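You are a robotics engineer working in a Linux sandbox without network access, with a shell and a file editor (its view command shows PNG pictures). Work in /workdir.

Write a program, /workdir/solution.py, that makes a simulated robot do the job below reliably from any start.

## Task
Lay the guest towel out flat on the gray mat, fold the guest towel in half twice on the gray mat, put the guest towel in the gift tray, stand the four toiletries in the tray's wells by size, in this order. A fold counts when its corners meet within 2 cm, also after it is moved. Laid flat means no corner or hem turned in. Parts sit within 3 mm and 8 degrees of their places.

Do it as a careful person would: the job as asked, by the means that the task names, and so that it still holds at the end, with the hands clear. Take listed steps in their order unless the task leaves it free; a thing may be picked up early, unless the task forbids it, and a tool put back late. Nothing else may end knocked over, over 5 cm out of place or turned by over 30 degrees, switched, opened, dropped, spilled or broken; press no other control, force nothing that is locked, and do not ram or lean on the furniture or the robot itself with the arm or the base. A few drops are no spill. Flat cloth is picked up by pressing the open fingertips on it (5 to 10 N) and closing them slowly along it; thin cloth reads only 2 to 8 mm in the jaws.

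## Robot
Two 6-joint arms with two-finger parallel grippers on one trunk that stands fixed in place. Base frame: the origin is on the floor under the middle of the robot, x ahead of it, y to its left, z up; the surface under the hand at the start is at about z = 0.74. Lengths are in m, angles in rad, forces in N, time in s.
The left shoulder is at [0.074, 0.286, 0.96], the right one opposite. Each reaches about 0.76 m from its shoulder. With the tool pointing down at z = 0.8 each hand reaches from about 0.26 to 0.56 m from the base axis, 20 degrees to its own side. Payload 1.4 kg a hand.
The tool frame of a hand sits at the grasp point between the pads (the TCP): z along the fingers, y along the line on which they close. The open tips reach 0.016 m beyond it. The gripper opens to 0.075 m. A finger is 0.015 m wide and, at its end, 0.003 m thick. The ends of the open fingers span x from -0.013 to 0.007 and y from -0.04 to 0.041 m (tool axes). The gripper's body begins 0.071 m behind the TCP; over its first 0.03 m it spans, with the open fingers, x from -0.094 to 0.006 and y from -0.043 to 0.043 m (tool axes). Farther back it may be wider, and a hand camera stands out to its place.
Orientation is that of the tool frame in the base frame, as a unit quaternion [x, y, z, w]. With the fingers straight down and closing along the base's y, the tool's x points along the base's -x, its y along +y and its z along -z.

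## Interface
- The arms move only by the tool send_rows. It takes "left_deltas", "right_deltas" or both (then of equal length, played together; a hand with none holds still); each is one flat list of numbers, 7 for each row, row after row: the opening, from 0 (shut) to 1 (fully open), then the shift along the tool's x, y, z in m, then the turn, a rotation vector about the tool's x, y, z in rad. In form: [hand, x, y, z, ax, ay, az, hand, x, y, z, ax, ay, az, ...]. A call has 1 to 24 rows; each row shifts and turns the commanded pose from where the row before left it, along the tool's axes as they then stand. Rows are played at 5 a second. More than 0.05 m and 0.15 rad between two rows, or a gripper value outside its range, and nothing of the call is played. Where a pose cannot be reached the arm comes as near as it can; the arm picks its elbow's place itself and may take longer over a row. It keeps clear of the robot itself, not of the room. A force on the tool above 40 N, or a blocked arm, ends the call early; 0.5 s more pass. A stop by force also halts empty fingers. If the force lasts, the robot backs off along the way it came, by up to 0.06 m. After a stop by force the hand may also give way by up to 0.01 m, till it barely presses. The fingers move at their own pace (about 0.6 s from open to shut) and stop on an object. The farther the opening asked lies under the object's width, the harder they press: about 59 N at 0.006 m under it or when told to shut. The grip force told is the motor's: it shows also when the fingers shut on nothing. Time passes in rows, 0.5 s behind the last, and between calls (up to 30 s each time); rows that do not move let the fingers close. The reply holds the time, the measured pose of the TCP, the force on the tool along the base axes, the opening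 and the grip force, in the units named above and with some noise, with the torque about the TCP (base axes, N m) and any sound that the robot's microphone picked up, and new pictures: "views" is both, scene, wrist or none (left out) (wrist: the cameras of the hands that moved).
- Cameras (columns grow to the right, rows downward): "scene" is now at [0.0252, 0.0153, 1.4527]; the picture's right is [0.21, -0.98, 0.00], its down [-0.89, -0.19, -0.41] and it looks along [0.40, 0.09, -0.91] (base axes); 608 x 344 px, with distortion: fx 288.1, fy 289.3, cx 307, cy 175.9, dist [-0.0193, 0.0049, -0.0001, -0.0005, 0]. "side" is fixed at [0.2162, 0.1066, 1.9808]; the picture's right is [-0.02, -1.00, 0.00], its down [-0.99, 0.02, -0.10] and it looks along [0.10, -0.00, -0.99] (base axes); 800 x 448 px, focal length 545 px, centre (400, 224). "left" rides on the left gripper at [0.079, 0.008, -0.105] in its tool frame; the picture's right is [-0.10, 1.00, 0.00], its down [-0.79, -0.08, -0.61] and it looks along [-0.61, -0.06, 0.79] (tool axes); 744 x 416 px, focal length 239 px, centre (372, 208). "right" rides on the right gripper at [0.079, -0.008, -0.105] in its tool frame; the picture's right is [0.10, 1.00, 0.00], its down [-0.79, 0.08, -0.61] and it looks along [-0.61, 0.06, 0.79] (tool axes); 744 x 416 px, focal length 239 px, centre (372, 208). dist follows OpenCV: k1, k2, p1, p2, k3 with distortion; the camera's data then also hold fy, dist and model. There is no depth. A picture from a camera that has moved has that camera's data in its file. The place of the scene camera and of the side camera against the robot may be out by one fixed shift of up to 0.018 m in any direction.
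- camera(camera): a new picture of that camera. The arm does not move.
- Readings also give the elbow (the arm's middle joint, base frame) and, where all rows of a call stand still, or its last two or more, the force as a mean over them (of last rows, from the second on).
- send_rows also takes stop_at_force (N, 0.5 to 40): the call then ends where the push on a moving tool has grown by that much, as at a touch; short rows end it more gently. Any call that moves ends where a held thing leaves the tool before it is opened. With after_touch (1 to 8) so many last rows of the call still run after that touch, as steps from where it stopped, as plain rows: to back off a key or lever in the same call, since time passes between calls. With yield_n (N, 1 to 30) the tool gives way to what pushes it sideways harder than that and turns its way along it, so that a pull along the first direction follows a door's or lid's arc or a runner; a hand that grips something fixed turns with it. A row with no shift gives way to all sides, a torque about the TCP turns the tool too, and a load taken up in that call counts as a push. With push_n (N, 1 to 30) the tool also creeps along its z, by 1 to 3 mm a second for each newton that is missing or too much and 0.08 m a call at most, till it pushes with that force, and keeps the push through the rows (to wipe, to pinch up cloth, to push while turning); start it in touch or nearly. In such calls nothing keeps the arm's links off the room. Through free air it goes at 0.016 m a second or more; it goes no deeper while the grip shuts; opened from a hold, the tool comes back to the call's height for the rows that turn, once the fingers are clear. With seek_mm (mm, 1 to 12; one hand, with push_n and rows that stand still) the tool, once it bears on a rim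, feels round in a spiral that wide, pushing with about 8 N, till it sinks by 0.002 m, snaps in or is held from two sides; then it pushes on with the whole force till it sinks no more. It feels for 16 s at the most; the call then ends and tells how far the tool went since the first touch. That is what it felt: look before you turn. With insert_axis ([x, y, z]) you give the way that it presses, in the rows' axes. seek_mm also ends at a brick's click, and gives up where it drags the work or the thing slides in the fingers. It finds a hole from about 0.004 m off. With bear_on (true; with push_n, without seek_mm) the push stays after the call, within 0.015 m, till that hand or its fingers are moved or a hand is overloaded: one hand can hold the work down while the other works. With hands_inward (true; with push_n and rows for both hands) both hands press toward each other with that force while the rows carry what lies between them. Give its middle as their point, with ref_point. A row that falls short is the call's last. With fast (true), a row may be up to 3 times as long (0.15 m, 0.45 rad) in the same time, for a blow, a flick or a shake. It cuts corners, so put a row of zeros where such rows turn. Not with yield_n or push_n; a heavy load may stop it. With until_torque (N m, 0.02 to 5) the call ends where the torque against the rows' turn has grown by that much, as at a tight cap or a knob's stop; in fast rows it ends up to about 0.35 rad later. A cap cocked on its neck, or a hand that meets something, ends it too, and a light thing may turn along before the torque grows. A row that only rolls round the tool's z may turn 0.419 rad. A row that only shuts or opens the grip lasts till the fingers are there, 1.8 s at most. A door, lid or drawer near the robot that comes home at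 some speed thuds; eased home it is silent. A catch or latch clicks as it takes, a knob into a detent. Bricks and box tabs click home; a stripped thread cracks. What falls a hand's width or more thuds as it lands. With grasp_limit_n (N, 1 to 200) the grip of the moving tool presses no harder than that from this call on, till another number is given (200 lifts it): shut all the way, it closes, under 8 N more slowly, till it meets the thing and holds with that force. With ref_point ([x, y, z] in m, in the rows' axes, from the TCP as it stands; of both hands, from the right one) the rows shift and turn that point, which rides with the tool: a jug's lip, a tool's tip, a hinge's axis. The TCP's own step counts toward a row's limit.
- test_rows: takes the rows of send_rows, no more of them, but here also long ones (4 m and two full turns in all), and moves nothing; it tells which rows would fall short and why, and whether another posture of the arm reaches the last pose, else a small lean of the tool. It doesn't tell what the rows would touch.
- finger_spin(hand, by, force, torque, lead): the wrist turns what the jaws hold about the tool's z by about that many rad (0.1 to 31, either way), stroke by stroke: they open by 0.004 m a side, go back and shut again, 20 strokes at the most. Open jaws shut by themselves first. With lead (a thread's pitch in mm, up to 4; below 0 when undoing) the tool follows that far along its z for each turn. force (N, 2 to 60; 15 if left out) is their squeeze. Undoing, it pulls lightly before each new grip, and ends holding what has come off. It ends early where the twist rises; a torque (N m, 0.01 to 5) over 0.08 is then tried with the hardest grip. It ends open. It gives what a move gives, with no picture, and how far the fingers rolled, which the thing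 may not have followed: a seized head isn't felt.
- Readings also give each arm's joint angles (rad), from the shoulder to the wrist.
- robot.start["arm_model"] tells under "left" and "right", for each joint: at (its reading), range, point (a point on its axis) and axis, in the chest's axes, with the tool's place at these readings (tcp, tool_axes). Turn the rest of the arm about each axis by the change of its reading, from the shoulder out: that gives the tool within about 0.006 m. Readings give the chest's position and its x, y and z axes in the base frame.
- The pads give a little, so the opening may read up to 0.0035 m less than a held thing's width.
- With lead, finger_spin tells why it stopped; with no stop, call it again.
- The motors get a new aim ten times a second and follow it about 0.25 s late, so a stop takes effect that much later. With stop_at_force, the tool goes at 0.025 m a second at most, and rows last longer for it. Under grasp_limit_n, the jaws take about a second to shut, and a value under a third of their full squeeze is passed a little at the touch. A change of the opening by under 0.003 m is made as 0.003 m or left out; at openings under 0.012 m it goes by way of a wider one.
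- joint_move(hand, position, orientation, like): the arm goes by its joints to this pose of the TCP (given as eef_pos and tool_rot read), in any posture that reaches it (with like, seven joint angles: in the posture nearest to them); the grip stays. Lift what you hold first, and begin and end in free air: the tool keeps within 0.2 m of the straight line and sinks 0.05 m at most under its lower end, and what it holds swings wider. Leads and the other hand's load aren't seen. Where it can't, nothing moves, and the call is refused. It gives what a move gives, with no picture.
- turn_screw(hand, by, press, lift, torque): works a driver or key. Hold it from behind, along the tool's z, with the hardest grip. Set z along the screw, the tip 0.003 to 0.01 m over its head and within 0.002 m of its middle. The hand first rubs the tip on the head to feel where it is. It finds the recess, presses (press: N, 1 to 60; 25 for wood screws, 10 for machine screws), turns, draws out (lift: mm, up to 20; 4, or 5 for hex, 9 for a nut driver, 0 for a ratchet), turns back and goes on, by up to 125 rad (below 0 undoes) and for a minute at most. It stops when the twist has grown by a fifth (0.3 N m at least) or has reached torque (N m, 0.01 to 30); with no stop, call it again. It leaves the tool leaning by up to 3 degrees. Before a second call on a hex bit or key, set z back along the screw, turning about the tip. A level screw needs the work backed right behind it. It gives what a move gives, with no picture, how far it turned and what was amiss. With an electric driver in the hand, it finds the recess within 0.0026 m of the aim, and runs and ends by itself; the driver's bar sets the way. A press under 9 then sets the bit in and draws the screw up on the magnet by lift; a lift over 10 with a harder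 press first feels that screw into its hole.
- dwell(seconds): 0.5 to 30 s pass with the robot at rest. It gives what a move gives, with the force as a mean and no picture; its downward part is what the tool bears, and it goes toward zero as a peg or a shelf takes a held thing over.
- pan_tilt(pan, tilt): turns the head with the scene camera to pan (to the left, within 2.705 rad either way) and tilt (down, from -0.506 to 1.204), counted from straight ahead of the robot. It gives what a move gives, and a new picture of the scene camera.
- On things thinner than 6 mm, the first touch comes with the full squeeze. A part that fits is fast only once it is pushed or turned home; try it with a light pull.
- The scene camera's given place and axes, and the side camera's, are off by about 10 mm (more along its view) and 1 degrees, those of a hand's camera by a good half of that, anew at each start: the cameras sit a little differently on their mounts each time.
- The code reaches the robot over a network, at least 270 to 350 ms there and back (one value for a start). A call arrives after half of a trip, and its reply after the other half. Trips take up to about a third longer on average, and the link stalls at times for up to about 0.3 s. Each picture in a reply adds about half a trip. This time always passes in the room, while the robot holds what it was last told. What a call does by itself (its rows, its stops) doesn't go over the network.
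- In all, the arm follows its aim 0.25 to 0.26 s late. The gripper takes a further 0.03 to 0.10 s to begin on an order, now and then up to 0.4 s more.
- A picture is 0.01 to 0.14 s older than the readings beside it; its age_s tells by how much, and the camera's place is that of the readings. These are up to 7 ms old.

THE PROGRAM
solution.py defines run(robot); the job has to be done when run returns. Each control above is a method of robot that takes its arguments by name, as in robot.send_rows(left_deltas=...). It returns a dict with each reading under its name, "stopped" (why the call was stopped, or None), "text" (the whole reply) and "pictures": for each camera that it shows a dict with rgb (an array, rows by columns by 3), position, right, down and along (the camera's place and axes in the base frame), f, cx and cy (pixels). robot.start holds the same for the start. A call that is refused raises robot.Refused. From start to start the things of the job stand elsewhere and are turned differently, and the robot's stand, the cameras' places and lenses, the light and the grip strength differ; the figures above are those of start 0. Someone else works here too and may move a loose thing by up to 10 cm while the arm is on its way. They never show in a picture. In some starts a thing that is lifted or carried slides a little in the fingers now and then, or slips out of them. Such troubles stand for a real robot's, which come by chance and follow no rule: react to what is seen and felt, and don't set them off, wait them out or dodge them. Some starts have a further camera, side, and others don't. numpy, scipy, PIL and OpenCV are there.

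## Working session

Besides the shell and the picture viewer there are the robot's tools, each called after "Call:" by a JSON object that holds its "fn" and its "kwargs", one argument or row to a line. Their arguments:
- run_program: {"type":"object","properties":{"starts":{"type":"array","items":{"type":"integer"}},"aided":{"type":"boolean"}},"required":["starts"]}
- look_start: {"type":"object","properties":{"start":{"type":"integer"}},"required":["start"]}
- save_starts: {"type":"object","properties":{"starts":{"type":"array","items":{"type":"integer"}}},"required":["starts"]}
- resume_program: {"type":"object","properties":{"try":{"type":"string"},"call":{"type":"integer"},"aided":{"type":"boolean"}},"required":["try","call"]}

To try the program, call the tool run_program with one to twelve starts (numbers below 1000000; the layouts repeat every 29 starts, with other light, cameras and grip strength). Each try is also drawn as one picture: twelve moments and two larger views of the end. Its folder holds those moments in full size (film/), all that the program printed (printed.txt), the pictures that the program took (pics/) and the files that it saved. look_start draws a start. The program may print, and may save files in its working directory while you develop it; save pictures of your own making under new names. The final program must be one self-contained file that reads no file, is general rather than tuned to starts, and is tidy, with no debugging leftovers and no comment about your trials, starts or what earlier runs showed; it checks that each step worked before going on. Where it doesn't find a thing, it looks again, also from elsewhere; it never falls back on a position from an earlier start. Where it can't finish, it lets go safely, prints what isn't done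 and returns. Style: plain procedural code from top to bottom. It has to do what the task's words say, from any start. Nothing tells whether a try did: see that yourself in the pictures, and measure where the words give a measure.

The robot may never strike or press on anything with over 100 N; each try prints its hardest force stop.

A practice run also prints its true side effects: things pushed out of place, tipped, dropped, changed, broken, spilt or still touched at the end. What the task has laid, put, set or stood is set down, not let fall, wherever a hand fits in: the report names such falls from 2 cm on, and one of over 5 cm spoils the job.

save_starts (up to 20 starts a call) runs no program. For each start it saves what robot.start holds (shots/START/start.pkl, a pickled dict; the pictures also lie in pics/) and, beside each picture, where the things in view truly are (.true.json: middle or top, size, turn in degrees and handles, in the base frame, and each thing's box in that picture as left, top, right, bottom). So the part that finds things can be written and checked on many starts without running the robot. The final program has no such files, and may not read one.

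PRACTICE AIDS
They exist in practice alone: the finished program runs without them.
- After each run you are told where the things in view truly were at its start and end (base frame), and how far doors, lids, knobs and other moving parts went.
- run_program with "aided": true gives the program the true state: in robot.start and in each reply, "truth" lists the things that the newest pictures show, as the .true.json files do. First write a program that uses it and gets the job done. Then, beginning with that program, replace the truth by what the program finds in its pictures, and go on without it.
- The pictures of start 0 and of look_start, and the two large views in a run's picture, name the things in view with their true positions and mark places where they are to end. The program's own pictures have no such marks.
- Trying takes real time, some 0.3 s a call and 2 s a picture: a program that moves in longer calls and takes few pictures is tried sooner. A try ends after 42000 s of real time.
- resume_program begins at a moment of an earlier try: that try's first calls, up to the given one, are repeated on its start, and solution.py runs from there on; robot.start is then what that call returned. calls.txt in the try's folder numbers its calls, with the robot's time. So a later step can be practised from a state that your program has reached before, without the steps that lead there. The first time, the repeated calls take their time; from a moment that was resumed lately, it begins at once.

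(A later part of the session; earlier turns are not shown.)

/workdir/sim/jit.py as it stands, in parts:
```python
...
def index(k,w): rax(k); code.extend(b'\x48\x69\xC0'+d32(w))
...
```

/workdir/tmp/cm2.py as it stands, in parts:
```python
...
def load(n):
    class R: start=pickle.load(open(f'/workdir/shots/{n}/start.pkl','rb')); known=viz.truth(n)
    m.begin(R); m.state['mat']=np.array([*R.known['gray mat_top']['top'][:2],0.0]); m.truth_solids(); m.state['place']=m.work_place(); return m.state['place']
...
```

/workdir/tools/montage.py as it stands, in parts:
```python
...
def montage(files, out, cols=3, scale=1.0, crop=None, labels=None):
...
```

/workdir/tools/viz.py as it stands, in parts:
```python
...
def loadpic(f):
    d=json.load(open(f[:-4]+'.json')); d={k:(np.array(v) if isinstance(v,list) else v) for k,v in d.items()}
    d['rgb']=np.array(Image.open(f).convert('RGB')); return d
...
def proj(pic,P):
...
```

Call:
{"fn": "run_program", "kwargs": {
  "starts": [10000,10012,10024,10036,10048,10060,10072,10084,10096,10108,10120,10132],
  "aided": false
}}

```text
start 10000: the program ran to its end; ended at 1388 s after 524 calls; force stops 0; side effects: none; picture: runs/037_start10000/film.png
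truly, at the start (base frame, m): guest towel middle [0.443, 0.532, 0.761], its own corners [[0.403, 0.638, 0.743], [0.375, 0.481, 0.743], [0.344, 0.429, 0.743], [0.457, 0.626, 0.787]], 31% lying open; gray mat top [0.421, 0.34, 0.74], turned -90.0 degrees; gift tray top [0.446, 0.088, 0.755], turned -90.0 degrees; gift tray middle [0.447, 0.052, 0.762], turned -90.0 degrees; hand cream pot middle [0.278, 0.07, 0.774], turned -90.0 degrees; rose oil vial middle [0.279, -0.056, 0.785], turned -90.0 degrees; bath salts tube middle [0.278, 0.15, 0.779], turned -90.0 degrees; balm stick middle [0.296, -0.015, 0.783], turned 105.0 degrees; black prep board middle [0.407, 0.052, 0.745], turned -90.0 degrees
truly, at the end (base frame, m): guest towel middle [0.462, 0.088, 0.769], its own corners [[0.365, 0.047, 0.758], [0.364, 0.04, 0.764], [0.365, 0.042, 0.77], [0.371, 0.04, 0.781]], 25% lying open; gray mat top [0.421, 0.34, 0.74], turned -90.0 degrees; gift tray top [0.446, 0.089, 0.755], turned -90.0 degrees; gift tray middle [0.447, 0.053, 0.762], turned -90.0 degrees; hand cream pot middle [0.53, -0.032, 0.779], turned -119.0 degrees; rose oil vial middle [0.468, -0.034, 0.79], turned -176.0 degrees; bath salts tube middle [0.409, -0.033, 0.784], turned -104.0 degrees; balm stick middle [0.356, -0.034, 0.788], turned 150.0 degrees
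At 221 s the towel is: halved
At 247 s the towel is: askew
At 396 s the towel is: halved
At 461 s the towel is: folded
At 469 s the towel is: ready
At 513 s the towel is: in the tray
At 576 s the towel is: askew
At 1077 s the towel is: halved
At 1143 s the towel is: folded
At 1150 s the towel is: ready
At 1196 s the towel is: in the tray
At 1220 s the towel is: done
Done.

start 10012: the program ran to its end; ended at 502 s after 187 calls; force stops 0; side effects: none; picture: runs/037_start10012/film.png
truly, at the start (base frame, m): guest towel middle [0.393, 0.382, 0.761], its own corners [[0.353, 0.488, 0.743], [0.325, 0.331, 0.743], [0.294, 0.279, 0.743], [0.407, 0.476, 0.787]], 31% lying open; gray mat top [0.371, 0.19, 0.74], turned -90.0 degrees; gift tray top [0.401, -0.074, 0.755], turned -90.0 degrees; gift tray middle [0.401, -0.11, 0.762], turned -90.0 degrees; hand cream pot middle [0.233, -0.092, 0.774], turned -90.0 degrees; rose oil vial middle [0.233, -0.218, 0.785], turned -90.0 degrees; bath salts tube middle [0.233, -0.012, 0.779], turned -90.0 degrees; balm stick middle [0.233, -0.16, 0.783], turned -90.0 degrees; black prep board middle [0.361, -0.11, 0.745], turned -90.0 degrees
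truly, at the end (base frame, m): guest towel middle [0.423, -0.068, 0.77], its own corners [[0.328, -0.126, 0.771], [0.326, -0.115, 0.759], [0.332, -0.105, 0.758], [0.34, -0.12, 0.758]], 26% lying open; gray mat top [0.371, 0.19, 0.74], turned -90.0 degrees; gift tray top [0.401, -0.074, 0.755], turned -90.0 degrees; gift tray middle [0.401, -0.11, 0.762], turned -90.0 degrees; hand cream pot middle [0.484, -0.196, 0.779], turned -133.0 degrees; rose oil vial middle [0.422, -0.197, 0.79], turned -138.0 degrees; bath salts tube middle [0.362, -0.195, 0.784], turned -133.0 degrees; balm stick middle [0.309, -0.197, 0.788], turned -119.0 degrees; black prep board middle [0.361, -0.11, 0.745], turned -90.0 degrees
At 201 s the towel is: halved
At 267 s the towel is: folded
At 274 s the towel is: ready
At 320 s the towel is: in the tray
At 344 s the towel is: done
Done.

start 10024: the program ran to its end; ended at 564 s after 206 calls; force stops 0; side effects: none; picture: runs/037_start10024/film.png
truly, at the start (base frame, m): guest towel middle [0.493, 0.432, 0.761], its own corners [[0.453, 0.538, 0.743], [0.425, 0.381, 0.743], [0.394, 0.329, 0.743], [0.507, 0.526, 0.787]], 31% lying open; gray mat top [0.471, 0.24, 0.74], turned -90.0 degrees; gift tray top [0.494, -0.005, 0.755], turned -89.0 degrees; gift tray middle [0.494, -0.041, 0.762], turned -89.0 degrees; hand cream pot middle [0.326, -0.026, 0.774], turned -89.0 degrees; rose oil vial middle [0.328, -0.152, 0.785], turned -89.0 degrees; bath salts tube middle [0.325, 0.054, 0.779], turned -89.0 degrees; balm stick middle [0.327, -0.079, 0.783], turned 152.0 degrees; black prep board middle [0.454, -0.042, 0.745], turned -89.0 degrees
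truly, at the end (base frame, m): guest towel middle [0.512, 0.006, 0.771], its own corners [[0.421, -0.048, 0.794], [0.42, -0.045, 0.785], [0.422, -0.041, 0.78], [0.427, -0.05, 0.758]], 25% lying open; gray mat top [0.471, 0.24, 0.74], turned -90.0 degrees; gift tray top [0.494, -0.005, 0.755], turned -89.0 degrees; gift tray middle [0.494, -0.041, 0.762], turned -89.0 degrees; hand cream pot middle [0.578, -0.125, 0.779], turned -149.0 degrees; rose oil vial middle [0.517, -0.127, 0.79], turned -90.0 degrees; bath salts tube middle [0.457, -0.128, 0.784], turned -119.0 degrees; balm stick middle [0.405, -0.129, 0.788], turned 122.0 degrees
At 261 s the towel is: halved
At 326 s the towel is: folded
At 334 s the towel is: ready
At 380 s the towel is: in the tray
At 408 s the towel is: done
Done.

start 10036: the program ran to its end; ended at 594 s after 227 calls; force stops 0; side effects: none; picture: runs/037_start10036/film.png
truly, at the start (base frame, m): guest towel middle [0.443, 0.432, 0.761], its own corners [[0.403, 0.538, 0.743], [0.375, 0.381, 0.743], [0.344, 0.329, 0.743], [0.457, 0.526, 0.787]], 31% lying open; gray mat top [0.421, 0.24, 0.74], turned -90.0 degrees; gift tray top [0.454, 0.001, 0.755], turned -93.0 degrees; gift tray middle [0.453, -0.035, 0.762], turned -93.0 degrees; hand cream pot middle [0.286, -0.009, 0.774], turned -93.0 degrees; rose oil vial middle [0.271, -0.156, 0.785], turned -179.0 degrees; bath salts tube middle [0.29, 0.071, 0.779], turned -93.0 degrees; balm stick middle [0.275, -0.064, 0.783], turned -49.0 degrees; black prep board middle [0.413, -0.033, 0.745], turned -93.0 degrees
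truly, at the end (base frame, m): guest towel middle [0.475, 0.006, 0.77], its own corners [[0.377, -0.045, 0.769], [0.38, -0.039, 0.781], [0.384, -0.041, 0.758], [0.378, -0.045, 0.763]], 26% lying open; gray mat top [0.421, 0.24, 0.74], turned -90.0 degrees; gift tray top [0.454, 0.001, 0.755], turned -93.0 degrees; gift tray middle [0.453, -0.035, 0.762], turned -93.0 degrees; hand cream pot middle [0.53, -0.124, 0.779], turned -138.0 degrees; rose oil vial middle [0.468, -0.122, 0.79], turned 165.0 degrees; bath salts tube middle [0.409, -0.12, 0.784], turned -123.0 degrees; balm stick middle [0.357, -0.118, 0.788], turned -94.0 degrees
At 304 s the towel is: halved
At 366 s the towel is: folded
At 373 s the towel is: ready
At 417 s the towel is: in the tray
At 442 s the towel is: done
Done.

start 10048: the program ran to its end; ended at 880 s after 339 calls; force stops 0; side effects: none; picture: runs/037_start10048/film.png
truly, at the start (base frame, m): guest towel middle [0.443, 0.482, 0.761], its own corners [[0.403, 0.588, 0.743], [0.375, 0.431, 0.743], [0.344, 0.379, 0.743], [0.457, 0.576, 0.787]], 31% lying open; gray mat top [0.421, 0.29, 0.74], turned -90.0 degrees; gift tray top [0.451, 0.026, 0.755], turned -90.0 degrees; gift tray middle [0.451, -0.01, 0.762], turned -90.0 degrees; hand cream pot middle [0.292, 0.015, 0.774], turned -178.0 degrees; rose oil vial middle [0.297, -0.131, 0.785], turned -155.0 degrees; bath salts tube middle [0.283, 0.088, 0.779], turned -90.0 degrees; balm stick middle [0.3, -0.06, 0.783], turned 150.0 degrees; black prep board middle [0.411, -0.01, 0.745], turned -90.0 degrees
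truly, at the end (base frame, m): guest towel middle [0.475, 0.028, 0.771], its own corners [[0.379, -0.015, 0.776], [0.382, -0.017, 0.795], [0.385, -0.022, 0.758], [0.383, -0.019, 0.765]], 25% lying open; gray mat top [0.421, 0.29, 0.74], turned -90.0 degrees; gift tray top [0.451, 0.026, 0.755], turned -90.0 degrees; gift tray middle [0.451, -0.01, 0.762], turned -90.0 degrees; hand cream pot middle [0.534, -0.095, 0.779], turned 168.0 degrees; rose oil vial middle [0.472, -0.096, 0.79], turned -155.0 degrees; bath salts tube middle [0.413, -0.097, 0.784], turned -121.0 degrees; balm stick middle [0.36, -0.097, 0.788], turned 106.0 degrees
At 226 s the towel is: halved
At 287 s the towel is: folded
At 294 s the towel is: askew
At 573 s the towel is: halved
At 634 s the towel is: folded
At 641 s the towel is: ready
At 685 s the towel is: in the tray
At 709 s the towel is: done
Done.

start 10060: the program ran to its end; ended at 2093 s after 804 calls; force stops 0; side effects: none; picture: runs/037_start10060/film.png
truly, at the start (base frame, m): guest towel middle [0.443, 0.432, 0.761], its own corners [[0.403, 0.538, 0.743], [0.375, 0.381, 0.743], [0.344, 0.329, 0.743], [0.457, 0.526, 0.787]], 31% lying open; gray mat top [0.421, 0.24, 0.74], turned -90.0 degrees; gift tray top [0.451, -0.024, 0.755], turned -90.0 degrees; gift tray middle [0.451, -0.06, 0.762], turned -90.0 degrees; hand cream pot middle [0.283, -0.042, 0.774], turned -90.0 degrees; rose oil vial middle [0.283, -0.168, 0.785], turned -90.0 degrees; bath salts tube middle [0.299, 0.071, 0.779], turned 93.0 degrees; balm stick middle [0.283, -0.11, 0.783], turned -90.0 degrees; black prep board middle [0.411, -0.06, 0.745], turned -90.0 degrees
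truly, at the end (base frame, m): guest towel middle [0.469, -0.016, 0.769], its own corners [[0.383, -0.076, 0.775], [0.375, -0.071, 0.771], [0.376, -0.073, 0.764], [0.381, -0.07, 0.758]], 26% lying open; gray mat top [0.421, 0.24, 0.74], turned -90.0 degrees; gift tray top [0.451, -0.024, 0.755], turned -90.0 degrees; gift tray middle [0.451, -0.06, 0.762], turned -90.0 degrees; hand cream pot middle [0.532, -0.146, 0.779], turned -117.0 degrees; rose oil vial middle [0.471, -0.146, 0.79], turned -117.0 degrees; bath salts tube middle [0.412, -0.146, 0.784], turned 63.0 degrees; balm stick middle [0.36, -0.147, 0.788], turned -119.0 degrees
At 160 s the towel is: halved
At 182 s the towel is: askew
At 455 s the towel is: halved
At 522 s the towel is: folded
At 551 s the towel is: askew
At 956 s the towel is: halved
At 1025 s the towel is: folded
At 1053 s the towel is: ready
At 1080 s the towel is: anyhow
At 1280 s the towel is: halved
At 1344 s the towel is: folded
At 1352 s the towel is: askew
At 1799 s the towel is: halved
At 1861 s the towel is: folded
At 1869 s the towel is: ready
At 1909 s the towel is: in the tray
At 1932 s the towel is: done
Done.

start 10072: the program ran to its end; ended at 796 s after 279 calls; force stops 0; side effects: none; picture: runs/037_start10072/film.png
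truly, at the start (base frame, m): guest towel middle [0.393, 0.382, 0.761], its own corners [[0.353, 0.488, 0.743], [0.325, 0.331, 0.743], [0.294, 0.279, 0.743], [0.407, 0.476, 0.787]], 31% lying open; gray mat top [0.371, 0.19, 0.74], turned -90.0 degrees; gift tray top [0.401, -0.074, 0.755], turned -90.0 degrees; gift tray middle [0.401, -0.11, 0.762], turned -90.0 degrees; hand cream pot middle [0.233, -0.092, 0.774], turned -90.0 degrees; rose oil vial middle [0.233, -0.218, 0.785], turned -90.0 degrees; bath salts tube middle [0.233, -0.012, 0.779], turned -90.0 degrees; balm stick middle [0.249, -0.165, 0.783], turned -114.0 degrees; black prep board middle [0.361, -0.11, 0.745], turned -90.0 degrees
truly, at the end (base frame, m): guest towel middle [0.42, -0.069, 0.768], its own corners [[0.325, -0.112, 0.774], [0.318, -0.113, 0.765], [0.321, -0.118, 0.761], [0.335, -0.123, 0.758]], 26% lying open; gray mat top [0.371, 0.19, 0.74], turned -90.0 degrees; gift tray top [0.401, -0.074, 0.755], turned -90.0 degrees; gift tray middle [0.401, -0.11, 0.762], turned -90.0 degrees; hand cream pot middle [0.483, -0.197, 0.779], turned -168.0 degrees; rose oil vial middle [0.42, -0.196, 0.79], turned -65.0 degrees; bath salts tube middle [0.362, -0.196, 0.784], turned -133.0 degrees; balm stick middle [0.309, -0.197, 0.788], turned -154.0 degrees; black prep board middle [0.361, -0.11, 0.745], turned -90.0 degrees
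At 200 s the towel is: halved
At 264 s the towel is: folded
At 271 s the towel is: ready
At 316 s the towel is: in the tray
At 339 s the towel is: done
Done.

start 10084: the program ran to its end; ended at 503 s after 187 calls; force stops 0; side effects: none; picture: runs/037_start10084/film.png
truly, at the start (base frame, m): guest towel middle [0.493, 0.432, 0.761], its own corners [[0.453, 0.538, 0.743], [0.425, 0.382, 0.743], [0.394, 0.329, 0.743], [0.507, 0.526, 0.787]], 31% lying open; gray mat top [0.471, 0.24, 0.74], turned -90.0 degrees; gift tray top [0.525, 0.072, 0.755], turned -103.0 degrees; gift tray middle [0.517, 0.037, 0.762], turned -103.0 degrees; hand cream pot middle [0.408, -0.212, 0.77], turned 109.0 degrees; rose oil vial middle [0.333, -0.168, 0.785], turned -90.0 degrees; bath salts tube middle [0.333, 0.038, 0.779], turned -90.0 degrees; balm stick middle [0.333, -0.11, 0.783], turned -90.0 degrees; black prep board middle [0.461, -0.06, 0.745], turned -90.0 degrees
truly, at the end (base frame, m): guest towel middle [0.538, 0.08, 0.771], its own corners [[0.435, 0.054, 0.771], [0.437, 0.061, 0.769], [0.435, 0.053, 0.764], [0.436, 0.05, 0.758]], 26% lying open; gray mat top [0.471, 0.24, 0.74], turned -90.0 degrees; gift tray top [0.525, 0.072, 0.755], turned -103.0 degrees; gift tray middle [0.517, 0.037, 0.762], turned -103.0 degrees; hand cream pot middle [0.577, -0.065, 0.779], turned 95.0 degrees; rose oil vial middle [0.517, -0.051, 0.79], turned -119.0 degrees; bath salts tube middle [0.46, -0.038, 0.784], turned -105.0 degrees; balm stick middle [0.408, -0.027, 0.788], turned -135.0 degrees
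At 222 s the towel is: halved
At 285 s the towel is: folded
At 292 s the towel is: ready
At 338 s the towel is: in the tray
At 346 s the towel is: done
Done.

start 10096: the program ran to its end; ended at 1301 s after 490 calls; force stops 1, the hardest at 47 N; side effects: none; picture: runs/037_start10096/film.png
truly, at the start (base frame, m): guest towel middle [0.393, 0.432, 0.761], its own corners [[0.353, 0.538, 0.743], [0.325, 0.381, 0.743], [0.294, 0.329, 0.743], [0.407, 0.526, 0.787]], 31% lying open; gray mat top [0.371, 0.24, 0.74], turned -90.0 degrees; gift tray top [0.389, -0.006, 0.755], turned 2.0 degrees; gift tray middle [0.425, -0.005, 0.762], turned 2.0 degrees; hand cream pot middle [0.328, -0.175, 0.774], turned -95.0 degrees; rose oil vial middle [0.232, -0.191, 0.785], turned -138.0 degrees; bath salts tube middle [0.233, 0.038, 0.779], turned -90.0 degrees; balm stick middle [0.233, -0.11, 0.783], turned -90.0 degrees; black prep board middle [0.361, -0.06, 0.745], turned -90.0 degrees
truly, at the end (base frame, m): guest towel middle [0.388, -0.024, 0.771], its own corners [[0.348, 0.052, 0.758], [0.341, 0.068, 0.77], [0.349, 0.073, 0.78], [0.345, 0.065, 0.802]], 25% lying open; gray mat top [0.371, 0.24, 0.74], turned -90.0 degrees; gift tray top [0.39, -0.007, 0.755], turned 2.0 degrees; gift tray middle [0.425, -0.005, 0.762], turned 2.0 degrees; hand cream pot middle [0.509, 0.08, 0.779], turned -64.0 degrees; rose oil vial middle [0.51, 0.018, 0.79], turned -137.0 degrees; bath salts tube middle [0.513, -0.041, 0.784], turned -118.0 degrees; balm stick middle [0.515, -0.093, 0.788], turned -134.0 degrees
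At 201 s the towel is: halved
At 263 s the towel is: folded
At 270 s the towel is: ready
At 334 s the towel is: in the tray
At 386 s the towel is: askew
At 551 s the towel is: unhandy
At 652 s the towel is: halved
At 715 s the towel is: folded
At 722 s the towel is: ready
At 786 s the towel is: in the tray
At 794 s the towel is: done
Not done: the vial isn't in its well

start 10108: the program ran to its end; ended at 505 s after 192 calls; force stops 0; side effects: none; picture: runs/037_start10108/film.png
truly, at the start (base frame, m): guest towel middle [0.443, 0.332, 0.761], its own corners [[0.403, 0.438, 0.743], [0.375, 0.281, 0.743], [0.344, 0.229, 0.743], [0.457, 0.426, 0.787]], 31% lying open; gray mat top [0.421, 0.14, 0.74], turned -90.0 degrees; gift tray top [0.526, -0.1, 0.755], turned -178.0 degrees; gift tray middle [0.49, -0.101, 0.762], turned -178.0 degrees; hand cream pot middle [0.279, -0.139, 0.774], turned -88.0 degrees; rose oil vial middle [0.337, -0.276, 0.785], turned -114.0 degrees; bath salts tube middle [0.276, -0.059, 0.779], turned -88.0 degrees; balm stick middle [0.391, -0.261, 0.783], turned -110.0 degrees; black prep board middle [0.407, -0.153, 0.745], turned -88.0 degrees
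truly, at the end (base frame, m): guest towel middle [0.522, -0.114, 0.773], its own corners [[0.469, -0.021, 0.784], [0.477, -0.022, 0.765], [0.477, -0.036, 0.758], [0.471, -0.073, 0.758]], 25% lying open; gray mat top [0.421, 0.14, 0.74], turned -90.0 degrees; gift tray top [0.526, -0.1, 0.755], turned -178.0 degrees; gift tray middle [0.49, -0.101, 0.762], turned -178.0 degrees; hand cream pot middle [0.407, -0.184, 0.779], turned -101.0 degrees; rose oil vial middle [0.404, -0.122, 0.79], turned -39.0 degrees; bath salts tube middle [0.401, -0.066, 0.784], turned -103.0 degrees; balm stick middle [0.4, -0.011, 0.788], turned -49.0 degrees; black prep board middle [0.407, -0.153, 0.745], turned -88.0 degrees
At 198 s the towel is: halved
At 261 s the towel is: folded
At 268 s the towel is: ready
At 327 s the towel is: in the tray
At 350 s the towel is: done
Done.

start 10120: the program ran to its end; ended at 2610 s after 1021 calls; force stops 0; side effects: none; picture: runs/037_start10120/film.png
truly, at the start (base frame, m): guest towel middle [0.393, 0.432, 0.761], its own corners [[0.353, 0.538, 0.743], [0.325, 0.382, 0.743], [0.294, 0.329, 0.743], [0.407, 0.526, 0.787]], 31% lying open; gray mat top [0.371, 0.24, 0.74], turned -90.0 degrees; gift tray top [0.486, 0.023, 0.755], turned 168.0 degrees; gift tray middle [0.451, 0.03, 0.762], turned 168.0 degrees; hand cream pot middle [0.315, -0.154, 0.774], turned 160.0 degrees; rose oil vial middle [0.384, -0.167, 0.785], turned 0.0 degrees; bath salts tube middle [0.248, 0.047, 0.779], turned -146.0 degrees; balm stick middle [0.246, -0.167, 0.783], turned -176.0 degrees; black prep board middle [0.369, -0.043, 0.745], turned -92.0 degrees
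truly, at the end (base frame, m): guest towel middle [0.317, 0.41, 0.747], its own corners [[0.296, 0.587, 0.751], [0.436, 0.591, 0.752], [0.397, 0.223, 0.743], [0.257, 0.222, 0.764]], 71% lying open; gray mat top [0.371, 0.24, 0.74], turned -90.0 degrees; gift tray top [0.491, 0.015, 0.755], turned 169.0 degrees; gift tray middle [0.455, 0.022, 0.762], turned 169.0 degrees; hand cream pot middle [0.315, -0.155, 0.774], turned 160.0 degrees; rose oil vial middle [0.384, -0.167, 0.785], turned 0.0 degrees; bath salts tube middle [0.248, 0.047, 0.779], turned -146.0 degrees; balm stick middle [0.246, -0.167, 0.783], turned -176.0 degrees
At 270 s the towel is: halved
At 296 s the towel is: askew
At 790 s the towel is: halved
At 853 s the towel is: folded
At 882 s the towel is: askew
At 1413 s the towel is: unhandy
At 1477 s the towel is: halved
At 1499 s the towel is: askew
At 1852 s the towel is: halved
At 1874 s the towel is: askew
At 2609 s the towel is: anyhow
Not done: the towel isn't folded and in the tray, and the toiletries aren't in their wells

start 10132: the program ran to its end; ended at 502 s after 185 calls; force stops 0; side effects: none; picture: runs/037_start10132/film.png
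truly, at the start (base frame, m): guest towel middle [0.493, 0.432, 0.761], its own corners [[0.453, 0.538, 0.743], [0.425, 0.382, 0.743], [0.394, 0.329, 0.743], [0.507, 0.526, 0.787]], 31% lying open; gray mat top [0.471, 0.24, 0.74], turned -90.0 degrees; gift tray top [0.501, -0.024, 0.755], turned -90.0 degrees; gift tray middle [0.501, -0.06, 0.762], turned -90.0 degrees; hand cream pot middle [0.333, -0.042, 0.774], turned -90.0 degrees; rose oil vial middle [0.333, -0.168, 0.785], turned -90.0 degrees; bath salts tube middle [0.343, 0.068, 0.779], turned -117.0 degrees; balm stick middle [0.334, -0.094, 0.783], turned 22.0 degrees; black prep board middle [0.461, -0.06, 0.745], turned -90.0 degrees
truly, at the end (base frame, m): guest towel middle [0.522, -0.022, 0.77], its own corners [[0.43, -0.07, 0.774], [0.43, -0.069, 0.768], [0.421, -0.073, 0.762], [0.428, -0.059, 0.758]], 25% lying open; gray mat top [0.471, 0.24, 0.74], turned -90.0 degrees; gift tray top [0.501, -0.024, 0.755], turned -90.0 degrees; gift tray middle [0.501, -0.06, 0.762], turned -90.0 degrees; hand cream pot middle [0.584, -0.145, 0.779], turned -24.0 degrees; rose oil vial middle [0.521, -0.145, 0.79], turned -92.0 degrees; bath salts tube middle [0.464, -0.146, 0.784], turned -163.0 degrees; balm stick middle [0.41, -0.145, 0.788], turned 5.0 degrees
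At 201 s the towel is: halved
At 268 s the towel is: folded
At 276 s the towel is: ready
At 322 s the towel is: in the tray
At 346 s the towel is: done
Done.
```

```bash
cd /workdir; ls runs/037_start10108 | head; ls -la --time-style=full-iso runs/037_start*/film.png | awk '{print $7,$9}' | cut -c1-8,19-; cmp solution.py tmp/sol_037.py && echo same
```

```text
calls.txt
film
film.png
pics
printed.txt
solution.py
00:00:00 runs/037_start10000/film.png
00:00:00 runs/037_start10012/film.png
00:00:00 runs/037_start10024/film.png
00:00:00 runs/037_start10036/film.png
00:00:00 runs/037_start10048/film.png
00:00:00 runs/037_start10060/film.png
00:00:00 runs/037_start10072/film.png
00:00:00 runs/037_start10084/film.png
00:00:00 runs/037_start10096/film.png
00:00:00 runs/037_start10108/film.png
00:00:00 runs/037_start10120/film.png
00:00:00 runs/037_start10132/film.png
same
```

```bash
cd /workdir; cat > tools/ends.py <<'E'
import sys,re,numpy as np
sys.path.insert(0,'/workdir')
txt=sys.stdin.read()
for m in re.finditer(r'(\d+) (\[\[.*?\]\])',txt):
    c=np.array(eval(m[2])); print(m[1],'xy %.1f'%(100*np.linalg.norm(c[:,None,:2]-c[:,:2],axis=-1).max()),'3d %.1f'%(100*np.linalg.norm(c[:,None]-c,axis=-1).max()))
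E
python tools/ends.py <<'E'
10000 [[0.365, 0.047, 0.758], [0.364, 0.04, 0.764], [0.365, 0.042, 0.77], [0.371, 0.04, 0.781]]
10012 [[0.328, -0.126, 0.771], [0.326, -0.115, 0.759], [0.332, -0.105, 0.758], [0.34, -0.12, 0.758]]
10024 [[0.421, -0.048, 0.794], [0.42, -0.045, 0.785], [0.422, -0.041, 0.78], [0.427, -0.05, 0.758]]
10036 [[0.377, -0.045, 0.769], [0.38, -0.039, 0.781], [0.384, -0.041, 0.758], [0.378, -0.045, 0.763]]
10048 [[0.379, -0.015, 0.776], [0.382, -0.017, 0.795], [0.385, -0.022, 0.758], [0.383, -0.019, 0.765]]
10060 [[0.383, -0.076, 0.775], [0.375, -0.071, 0.771], [0.376, -0.073, 0.764], [0.381, -0.07, 0.758]]
10072 [[0.325, -0.112, 0.774], [0.318, -0.113, 0.765], [0.321, -0.118, 0.761], [0.335, -0.123, 0.758]]
10084 [[0.435, 0.054, 0.771], [0.437, 0.061, 0.769], [0.435, 0.053, 0.764], [0.436, 0.05, 0.758]]
10096 [[0.348, 0.052, 0.758], [0.341, 0.068, 0.77], [0.349, 0.073, 0.78], [0.345, 0.065, 0.802]]
10108 [[0.469, -0.021, 0.784], [0.477, -0.022, 0.765], [0.477, -0.036, 0.758], [0.471, -0.073, 0.758]]
10132 [[0.43, -0.07, 0.774], [0.43, -0.069, 0.768], [0.421, -0.073, 0.762], [0.428, -0.059, 0.758]]
E
tail -3 runs/037_start10108/calls.txt | cut -c1-200; ls runs/037_start10108/pics | tail -5; ls runs/037_start10108/film
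```

```text
10000 xy 0.9 3d 2.5
10012 xy 2.1 3d 2.5
10024 xy 1.0 3d 3.7
10036 xy 0.8 3d 2.3
10048 xy 0.9 3d 3.7
10060 xy 0.9 3d 1.8
10072 xy 2.0 3d 2.2
10084 xy 1.1 3d 1.6
10096 xy 2.1 3d 4.6
10108 xy 5.2 3d 5.8
10132 xy 1.6 3d 2.0
190 499.4 s pan_tilt
191 502.2 s send_rows
192 504.7 s send_rows
226_scene.png
227_scene.json
227_scene.png
228_right.json
228_right.png
00_0s.png
01_17s.png
02_59s.png
03_101s.png
04_138s.png
05_202s.png
06_265s.png
07_346s.png
08_395s.png
09_464s.png
10_496s.png
11_505s.png
```

View /workdir/runs/037_start10108/film.png

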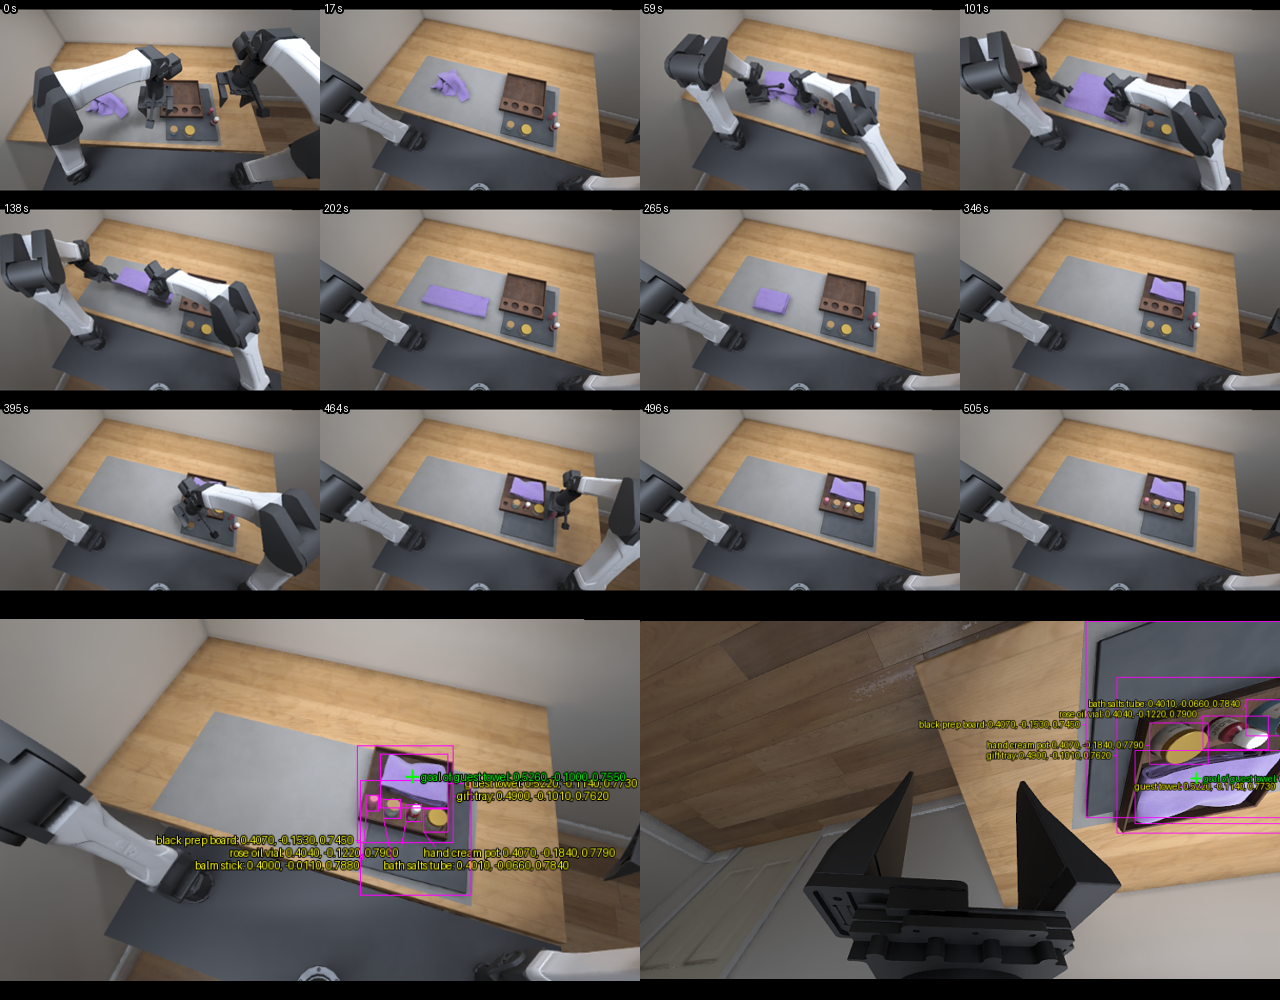

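```bash
cd /workdir; sed -n 148,196p src/g_towel.py; grep -n "COMPARTMENT\b.*=\|COMPARTMENT_HALF =" src/*.py | head -3; sed -n 1,45p src/e_tray.py; ls runs/037_start10108/pics | grep png | sed -n '78,110p' | tr '\n' ' '; cat runs/037_start10108/pics/227_scene.json | head -c 600
```

```text
def packet_pose(rim, expected):
    """The middle and heading of a four-sided rim, the heading nearest to an expected one, and half its length and width."""
    angle = expected + wrap(np.radians(cv2.minAreaRect(rim.astype(np.float32))[2]) - expected, np.pi / 2)
    low, high = np.percentile(in_frame(rim, np.array([0.0, 0.0, angle])), [2, 98], axis=0)
    return np.append(from_frame((low + high) / 2, np.array([0.0, 0.0, angle])), angle), (high - low) / 2


def steps_along(light):
    """How sharply a picture changes from row to row, along the straight piece that shows it best."""
    v, u = np.meshgrid(np.arange(-14, 15), np.arange(-14, 15))
    found = []
    for slope in np.linspace(-0.6, 0.6, 11):
        across, along = u * np.cos(slope) + v * np.sin(slope), v * np.cos(slope) - u * np.sin(slope)
        odd = across * np.exp(-0.5 * (across / 1.2) ** 2 - 0.5 * (along / 6) ** 2)
        found.append(np.abs(cv2.filter2D(light, -1, (2 * odd / np.abs(odd).sum()).astype(np.float32))))
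    return np.max(found, 0)


def corner_stack(view, guess, axes, z):
    """The top layer's corner and those that stick out from under it, along two outward axes, and how smooth the top is.

    None if the picture doesn't show them."""
    cell = 0.00075
    grid = plan_grid(cell, (-0.085, -0.085), (0.04, 0.04))
    pixels = project(view, at(guess + grid @ axes, z))
    on, blind = grown(grown(sample(cloth(view), pixels) > 0.5, 2), -2), sample(view["hidden"], pixels, 1.0) > 0
    if blind[length(grid + 0.008) < 0.02].any() or on.mean() < 0.15:
        return None
    light = sample(view["light"], pixels)
    steps = steps_along(light), steps_along(light.T.copy()).T
    strength = np.maximum(*steps)
    limit = max(0.012, 3 * np.percentile(strength[on], 25))
    labels = ndimage.label(grown(on & (strength < limit), -1))[0]
    top = labels == 1 + np.bincount(labels[(grid < -0.025).all(-1)], minlength=2)[1:].argmax()
    i, j = np.unravel_index(np.argmax(np.where(top, grid.sum(-1), -1)), top.shape)
    runs = steps[0][i:, max(j - 4, 0):j + 1].mean(1), steps[1][max(i - 4, 0):i + 1, j:].mean(0)
    corner = grid[i, j] + cell * np.array([np.argmax((run > limit) & (run >= np.roll(run, -1))) for run in runs])
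    inner = (np.abs(grid - corner + 0.028) < 0.02).all(-1) & ~grown(blind, 8)
    rim = max(cv2.findContours(grown(grown(on, -1), 1).astype(np.uint8), cv2.RETR_EXTERNAL, cv2.CHAIN_APPROX_NONE)[0], key=len)
    rim = grid[rim[:, 0, 1], rim[:, 0, 0]]
    rim = rim if area(rim) > 0 else rim[::-1]
    onward, back, angle = bends(rim, 7)
    sharp = (angle == ndimage.minimum_filter1d(angle, 7, mode="wrap")) & (angle < 2.15) & ((onward + back).max(1) < 0.2)
    outer = np.vstack([rim[sharp & (rim > -0.045).all(1)], rim[np.argmax(rim.sum(1))]])
    return np.vstack([corner + [0.0012, 0.0], outer - 0.001]), top[inner].sum() / max(inner.sum(), 300)


def widest(points):
src/e_tray.py:8:COMPARTMENT, COMPARTMENT_HALF = np.array([-0.036, 0.0]), np.array([0.086, 0.115])

# ---------------------------------------------------------------- the tray

TRAY_HALF = np.array([0.127, 0.12])
BOARD_HALF = np.array([0.165, 0.135])
WALL, BOARD_TOP, FLOOR, STRIP_TOP, RIM = 0.005, 0.75, 0.7565, 0.769, 0.774
STRIP, WELL_LINE = 0.0507, 0.0862
COMPARTMENT, COMPARTMENT_HALF = np.array([-0.036, 0.0]), np.array([0.086, 0.115])
WELLS = {"pot": (0.0818, 0.026), "vial": (0.0199, 0.0153), "tube": (-0.0381, 0.0193), "balm": (-0.092, 0.0113)}


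def tray_edges(pose, seen_from):
    """The tray's outline; its frame's x runs from the towel's compartment to the wells."""
    local = in_frame(seen_from, pose)
    count = 24 if seen_from[2] > 1.2 else 48
    rows = []
    for n in np.array([[1.0, 0, 0], [-1, 0, 0], [0, 1, 0], [0, -1, 0]]):
        t = at(left_of(n), 0.0)
        out, half = np.abs(n[:2]) @ TRAY_HALF, np.abs(t[:2]) @ TRAY_HALF
        beyond = local @ n[:2] - out
        a, b = n * out - t * half, n * out + t * half
        z = BOARD_TOP + 0.001 if beyond > 0 else RIM
        rows.append(straight_edge(at(a, z), at(b, z), n, TRAY, beyond < 0.03 or count > 24, count))
        rows.append(straight_edge(at(a, RIM), at(b, RIM), n, LIGHT, beyond > 0.012, count))
        a, b = n * (out - WALL) - t * (half - WALL), n * (out - WALL) + t * (half - WALL)
        a[0], b[0] = min(a[0], STRIP), min(b[0], STRIP)
        shown, top = local @ n[:2] < a @ n - 0.03, STRIP_TOP if n[0] > 0 else RIM
        rows.append(straight_edge(at(a, top), at(b, top), -n, LIGHT, shown))
        rows.append(straight_edge(at(a, FLOOR), at(b, FLOOR), n, LIGHT, shown))
    for along, radius in WELLS.values():
        centre = np.array([WELL_LINE, along])
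        n = at(ray(heading(centre - local) + np.linspace(-1.1, 1.1, 14)), 0.0)
        slant = length(centre - local) / (seen_from[2] - RIM)
        rows.append(edge(at(centre, STRIP_TOP) + n * radius, at(left_of(n), 0.0), -n, LIGHT, slant > 0.2))
        rows.append(edge(at(centre, FLOOR) + n * radius, at(left_of(n), 0.0), n, LIGHT, 0.2 < slant < 80 * radius)[3:-3])
    rows = np.vstack(rows)
    rows[:, :9] = (rows[:, :9].reshape(-1, 3) @ turn(UP * pose[2]).T).reshape(-1, 9)
    rows[:, :2] += pose[:2]
    return rows


def tray_solids(pose):
    """The tray as boxes that the hands keep clear of."""
    (u, v), wall = TRAY_HALF, WALL / 2
    boxes = [((0, 0), (u, v), FLOOR), (((u + STRIP) / 2, 0), ((u - STRIP) / 2, v), STRIP_TOP)]
208_right.png 209_right.png 210_right.png 214_right.png 215_right.png 216_right.png 217_right.png 218_right.png 220_right.png 223_scene.png 224_scene.png 225_scene.png 226_scene.png 227_scene.png 228_right.png {"position": [0.0286, 0.023, 1.4566], "right": [0.2955, -0.9553, 0.0], "down": [-0.8518, -0.2634, -0.4529], "along": [0.4326, 0.1338, -0.8916], "f": 269.6, "cx": 307.0, "cy": 175.9, "fy": 270.7, "dist": [-0.0193, 0.0049, -0.0001, -0.0005, 0], "model": "radial", "age_s": 0.038}
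```

```bash
cd /workdir; cat tools/montage.py; ls tools; sed -n 1,40p tools/viz.py; sed -n '100,135p' runs/037_start10108/calls.txt | tr '\n' ';'
```

```text
import sys, numpy as np
from PIL import Image, ImageDraw
def montage(files, out, cols=3, scale=1.0, crop=None, labels=None):
    ims=[]
    for i,f in enumerate(files):
        im=Image.open(f).convert('RGB') if isinstance(f,str) else Image.fromarray(f)
        if crop: im=im.crop(crop)
        if scale!=1: im=im.resize((int(im.width*scale),int(im.height*scale)),Image.LANCZOS)
        d=ImageDraw.Draw(im)
        lab=labels[i] if labels else (f if isinstance(f,str) else str(i))
        d.text((3,3),str(lab)[-40:],fill=(255,255,0))
        ims.append(im)
    w=max(i.width for i in ims); h=max(i.height for i in ims)
    rows=(len(ims)+cols-1)//cols
    M=Image.new('RGB',(w*cols,h*rows))
    for k,im in enumerate(ims): M.paste(im,((k%cols)*w,(k//cols)*h))
    M.save(out)
if __name__=='__main__':
    montage(sys.argv[4:],sys.argv[1],int(sys.argv[2]),float(sys.argv[3]))
ac2.py
acts.py
all1.py
build.sh
c2.py
c4.py
cc.py
cl.py
cr.py
cs.py
d4.py
deltas.py
dg.py
dg2.py
ends.py
env.py
ep.py
ep2.py
ev.py
f1.py
f2.py
f2b.py
f2old.py
f3.py
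fake.py
fake_resume.py
fl.py
gr.py
hz.py
inc.py
injaw.py
kin.py
lay.py
lg.py
lib0.py
lk.py
looks.py
montage.py
obl.py
ops.py
ov.py
peeks.py
pf.py
pinches.py
pk.py
plan.py
pool.py
pr.py
pv.py
rd.py
servo.py
steps.py
strip.py
sub.py
summ.py
tp.py
tp2.py
tp3.py
tr.py
undef.py
viz.py
wr.py
wt.py
import numpy as np, json, cv2, pickle, glob
from PIL import Image
def loadpic(f):
    d=json.load(open(f[:-4]+'.json')); d={k:(np.array(v) if isinstance(v,list) else v) for k,v in d.items()}
    d['rgb']=np.array(Image.open(f).convert('RGB')); return d
def truth(i):
    T={}
    for c in ['scene','left','right','side']:
        try: t=json.load(open(f'/workdir/shots/{i%29}/pics/000_{c}.true.json'))
        except: continue
        for th in t['things']: T[th['name']+('_top' if 'top' in th else '')]=th
    return T
def proj(pic,P):
    P=np.atleast_2d(P)-pic['position']
    x=P@pic['right'];y=P@pic['down'];z=P@pic['along']
    z=np.where(z<1e-3,np.nan,z)
    x=x/z;y=y/z
    if 'dist' in pic:
        k1,k2,p1,p2,k3=pic['dist'];r=x*x+y*y;g=1+k1*r+k2*r*r+k3*r**3
        x,y=x*g+2*p1*x*y+p2*(r+2*x*x),y*g+p1*(r+2*y*y)+2*p2*x*y
    return np.c_[x*pic['f']+pic['cx'],y*pic.get('fy',pic['f'])+pic['cy']]
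def rect(c,size,yaw,z):
    a=np.radians(yaw);u=np.array([np.cos(a),np.sin(a),0]);v=np.array([-np.sin(a),np.cos(a),0])
    c=np.array([c[0],c[1],z]);k=[c+u*size[0]/2*i+v*size[1]/2*j for i,j in[(1,1),(1,-1),(-1,-1),(-1,1),(1,1)]]
    return np.concatenate([np.linspace(k[i],k[i+1],30) for i in range(4)])
def line(im,uv,col,s=1):
    for a,b in zip(uv[:-1],uv[1:]):
        if np.isfinite(a).all() and np.isfinite(b).all() and abs(a).max()<3000 and abs(b).max()<3000:
            cv2.line(im,tuple(np.round(((a+.5)*s-.5)*16).astype(int)),tuple(np.round(((b+.5)*s-.5)*16).astype(int)),col,1,cv2.LINE_AA,4)
def overlay(pic,T):
    im=pic['rgb'].copy()
    m=T['gray mat_top'];line(im,proj(pic,rect(m['top'],m['size'],m['yaw'],0.74)),(255,0,0))
    m=T['gift tray'];line(im,proj(pic,rect(m['centre'],m['size'],m['yaw'],0.774)),(0,255,0))
    for k in ['hand cream pot','bath salts tube','rose oil vial','balm stick']:
        t=T[k];a=np.linspace(0,6.3,30)
        line(im,proj(pic,np.c_[t['centre'][0]+np.cos(a)*t['size'][0]/2,t['centre'][1]+np.sin(a)*t['size'][0]/2,a*0+t['foot_top_z'][1]]),(0,255,255))
    return im
100 247.6 s send_rows;101 249.6 s send_rows;102 251.4 s send_rows;103 253.0 s send_rows;104 255.4 s send_rows;105 258.0 s send_rows;106 261.3 s send_rows;107 264.4 s send_rows;108 264.7 s camera;109 268.4 s send_rows;110 271.6 s send_rows;111 272.0 s camera;112 272.5 s camera;113 276.9 s send_rows;114 278.3 s send_rows;115 281.5 s send_rows;116 285.4 s send_rows;117 287.0 s send_rows;118 290.0 s send_rows;119 290.4 s camera;120 294.6 s send_rows;121 296.4 s send_rows;122 298.8 s send_rows;123 301.8 s send_rows;124 306.5 s send_rows;125 308.2 s send_rows;126 311.2 s send_rows;127 316.1 s send_rows;128 316.4 s camera;129 318.4 s send_rows;130 321.7 s send_rows;131 324.2 s send_rows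;132 327.4 s send_rows;133 331.1 s send_rows;134 331.4 s camera;135 334.8 s send_rows;
```

```bash
cd /workdir; cat > tmp/pk37.py <<'E'
import sys,glob,re,numpy as np,cv2
sys.path.insert(0,'tools'); import viz; from montage import montage
C={10000:[[0.365, 0.047, 0.758], [0.364, 0.04, 0.764], [0.365, 0.042, 0.77], [0.371, 0.04, 0.781]],
10012:[[0.328, -0.126, 0.771], [0.326, -0.115, 0.759], [0.332, -0.105, 0.758], [0.34, -0.12, 0.758]],
10024:[[0.421, -0.048, 0.794], [0.42, -0.045, 0.785], [0.422, -0.041, 0.78], [0.427, -0.05, 0.758]],
10036:[[0.377, -0.045, 0.769], [0.38, -0.039, 0.781], [0.384, -0.041, 0.758], [0.378, -0.045, 0.763]],
10048:[[0.379, -0.015, 0.776], [0.382, -0.017, 0.795], [0.385, -0.022, 0.758], [0.383, -0.019, 0.765]],
10060:[[0.383, -0.076, 0.775], [0.375, -0.071, 0.771], [0.376, -0.073, 0.764], [0.381, -0.07, 0.758]],
10072:[[0.325, -0.112, 0.774], [0.318, -0.113, 0.765], [0.321, -0.118, 0.761], [0.335, -0.123, 0.758]],
10084:[[0.435, 0.054, 0.771], [0.437, 0.061, 0.769], [0.435, 0.053, 0.764], [0.436, 0.05, 0.758]],
10096:[[0.348, 0.052, 0.758], [0.341, 0.068, 0.77], [0.349, 0.073, 0.78], [0.345, 0.065, 0.802]],
10108:[[0.469, -0.021, 0.784], [0.477, -0.022, 0.765], [0.477, -0.036, 0.758], [0.471, -0.073, 0.758]],
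10132:[[0.43, -0.07, 0.774], [0.43, -0.069, 0.768], [0.421, -0.073, 0.762], [0.428, -0.059, 0.758]]}
ims=[];labs=[]
for s,c in C.items():
    d=f'runs/037_start{s}'; c=np.array(c)
    # the peek: last hand picture before the toiletries with the camera nearly over the corners
    fs=[f for f in sorted(glob.glob(d+'/pics/*_[lr]*.png'),key=lambda f:int(f.split('/')[-1].split('_')[0]))]
    best=None
    for f in fs:
        import json; p=np.array(json.load(open(f[:-4]+'.json'))['position'])
        if np.hypot(*(p[:2]-c.mean(0)[:2]))<0.05 and p[2]<1.0 and p[2]>0.92: best=best or []; best.append(f)
    f=best[-1] if s in(10000,10096,10060) and len(best)<4 else best[0]
    pic=viz.loadpic(f); uv=viz.proj(pic,c); m=uv.mean(0).astype(int)
    im=cv2.copyMakeBorder(pic['rgb'],200,200,200,200,0)[m[1]+130:m[1]+270,m[0]+130:m[0]+270]; im=cv2.resize(im,None,fx=2.3,fy=2.3,interpolation=cv2.INTER_CUBIC)
    for k in np.argsort(c[:,2]): cv2.circle(im,tuple(((uv[k]-m+70)*2.3).astype(int)),2,[(255,0,0),(255,255,0),(0,255,0),(0,255,255)][list(np.argsort(c[:,2])).index(k)],-1)
    ims.append(im); labs.append(f'{s} {f.split("/")[-1]} n{len(best)}')
montage(ims,'tmp/v1.png',4,1.0,labels=labs)
E
python tmp/pk37.py
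```

```text
(no output)
```

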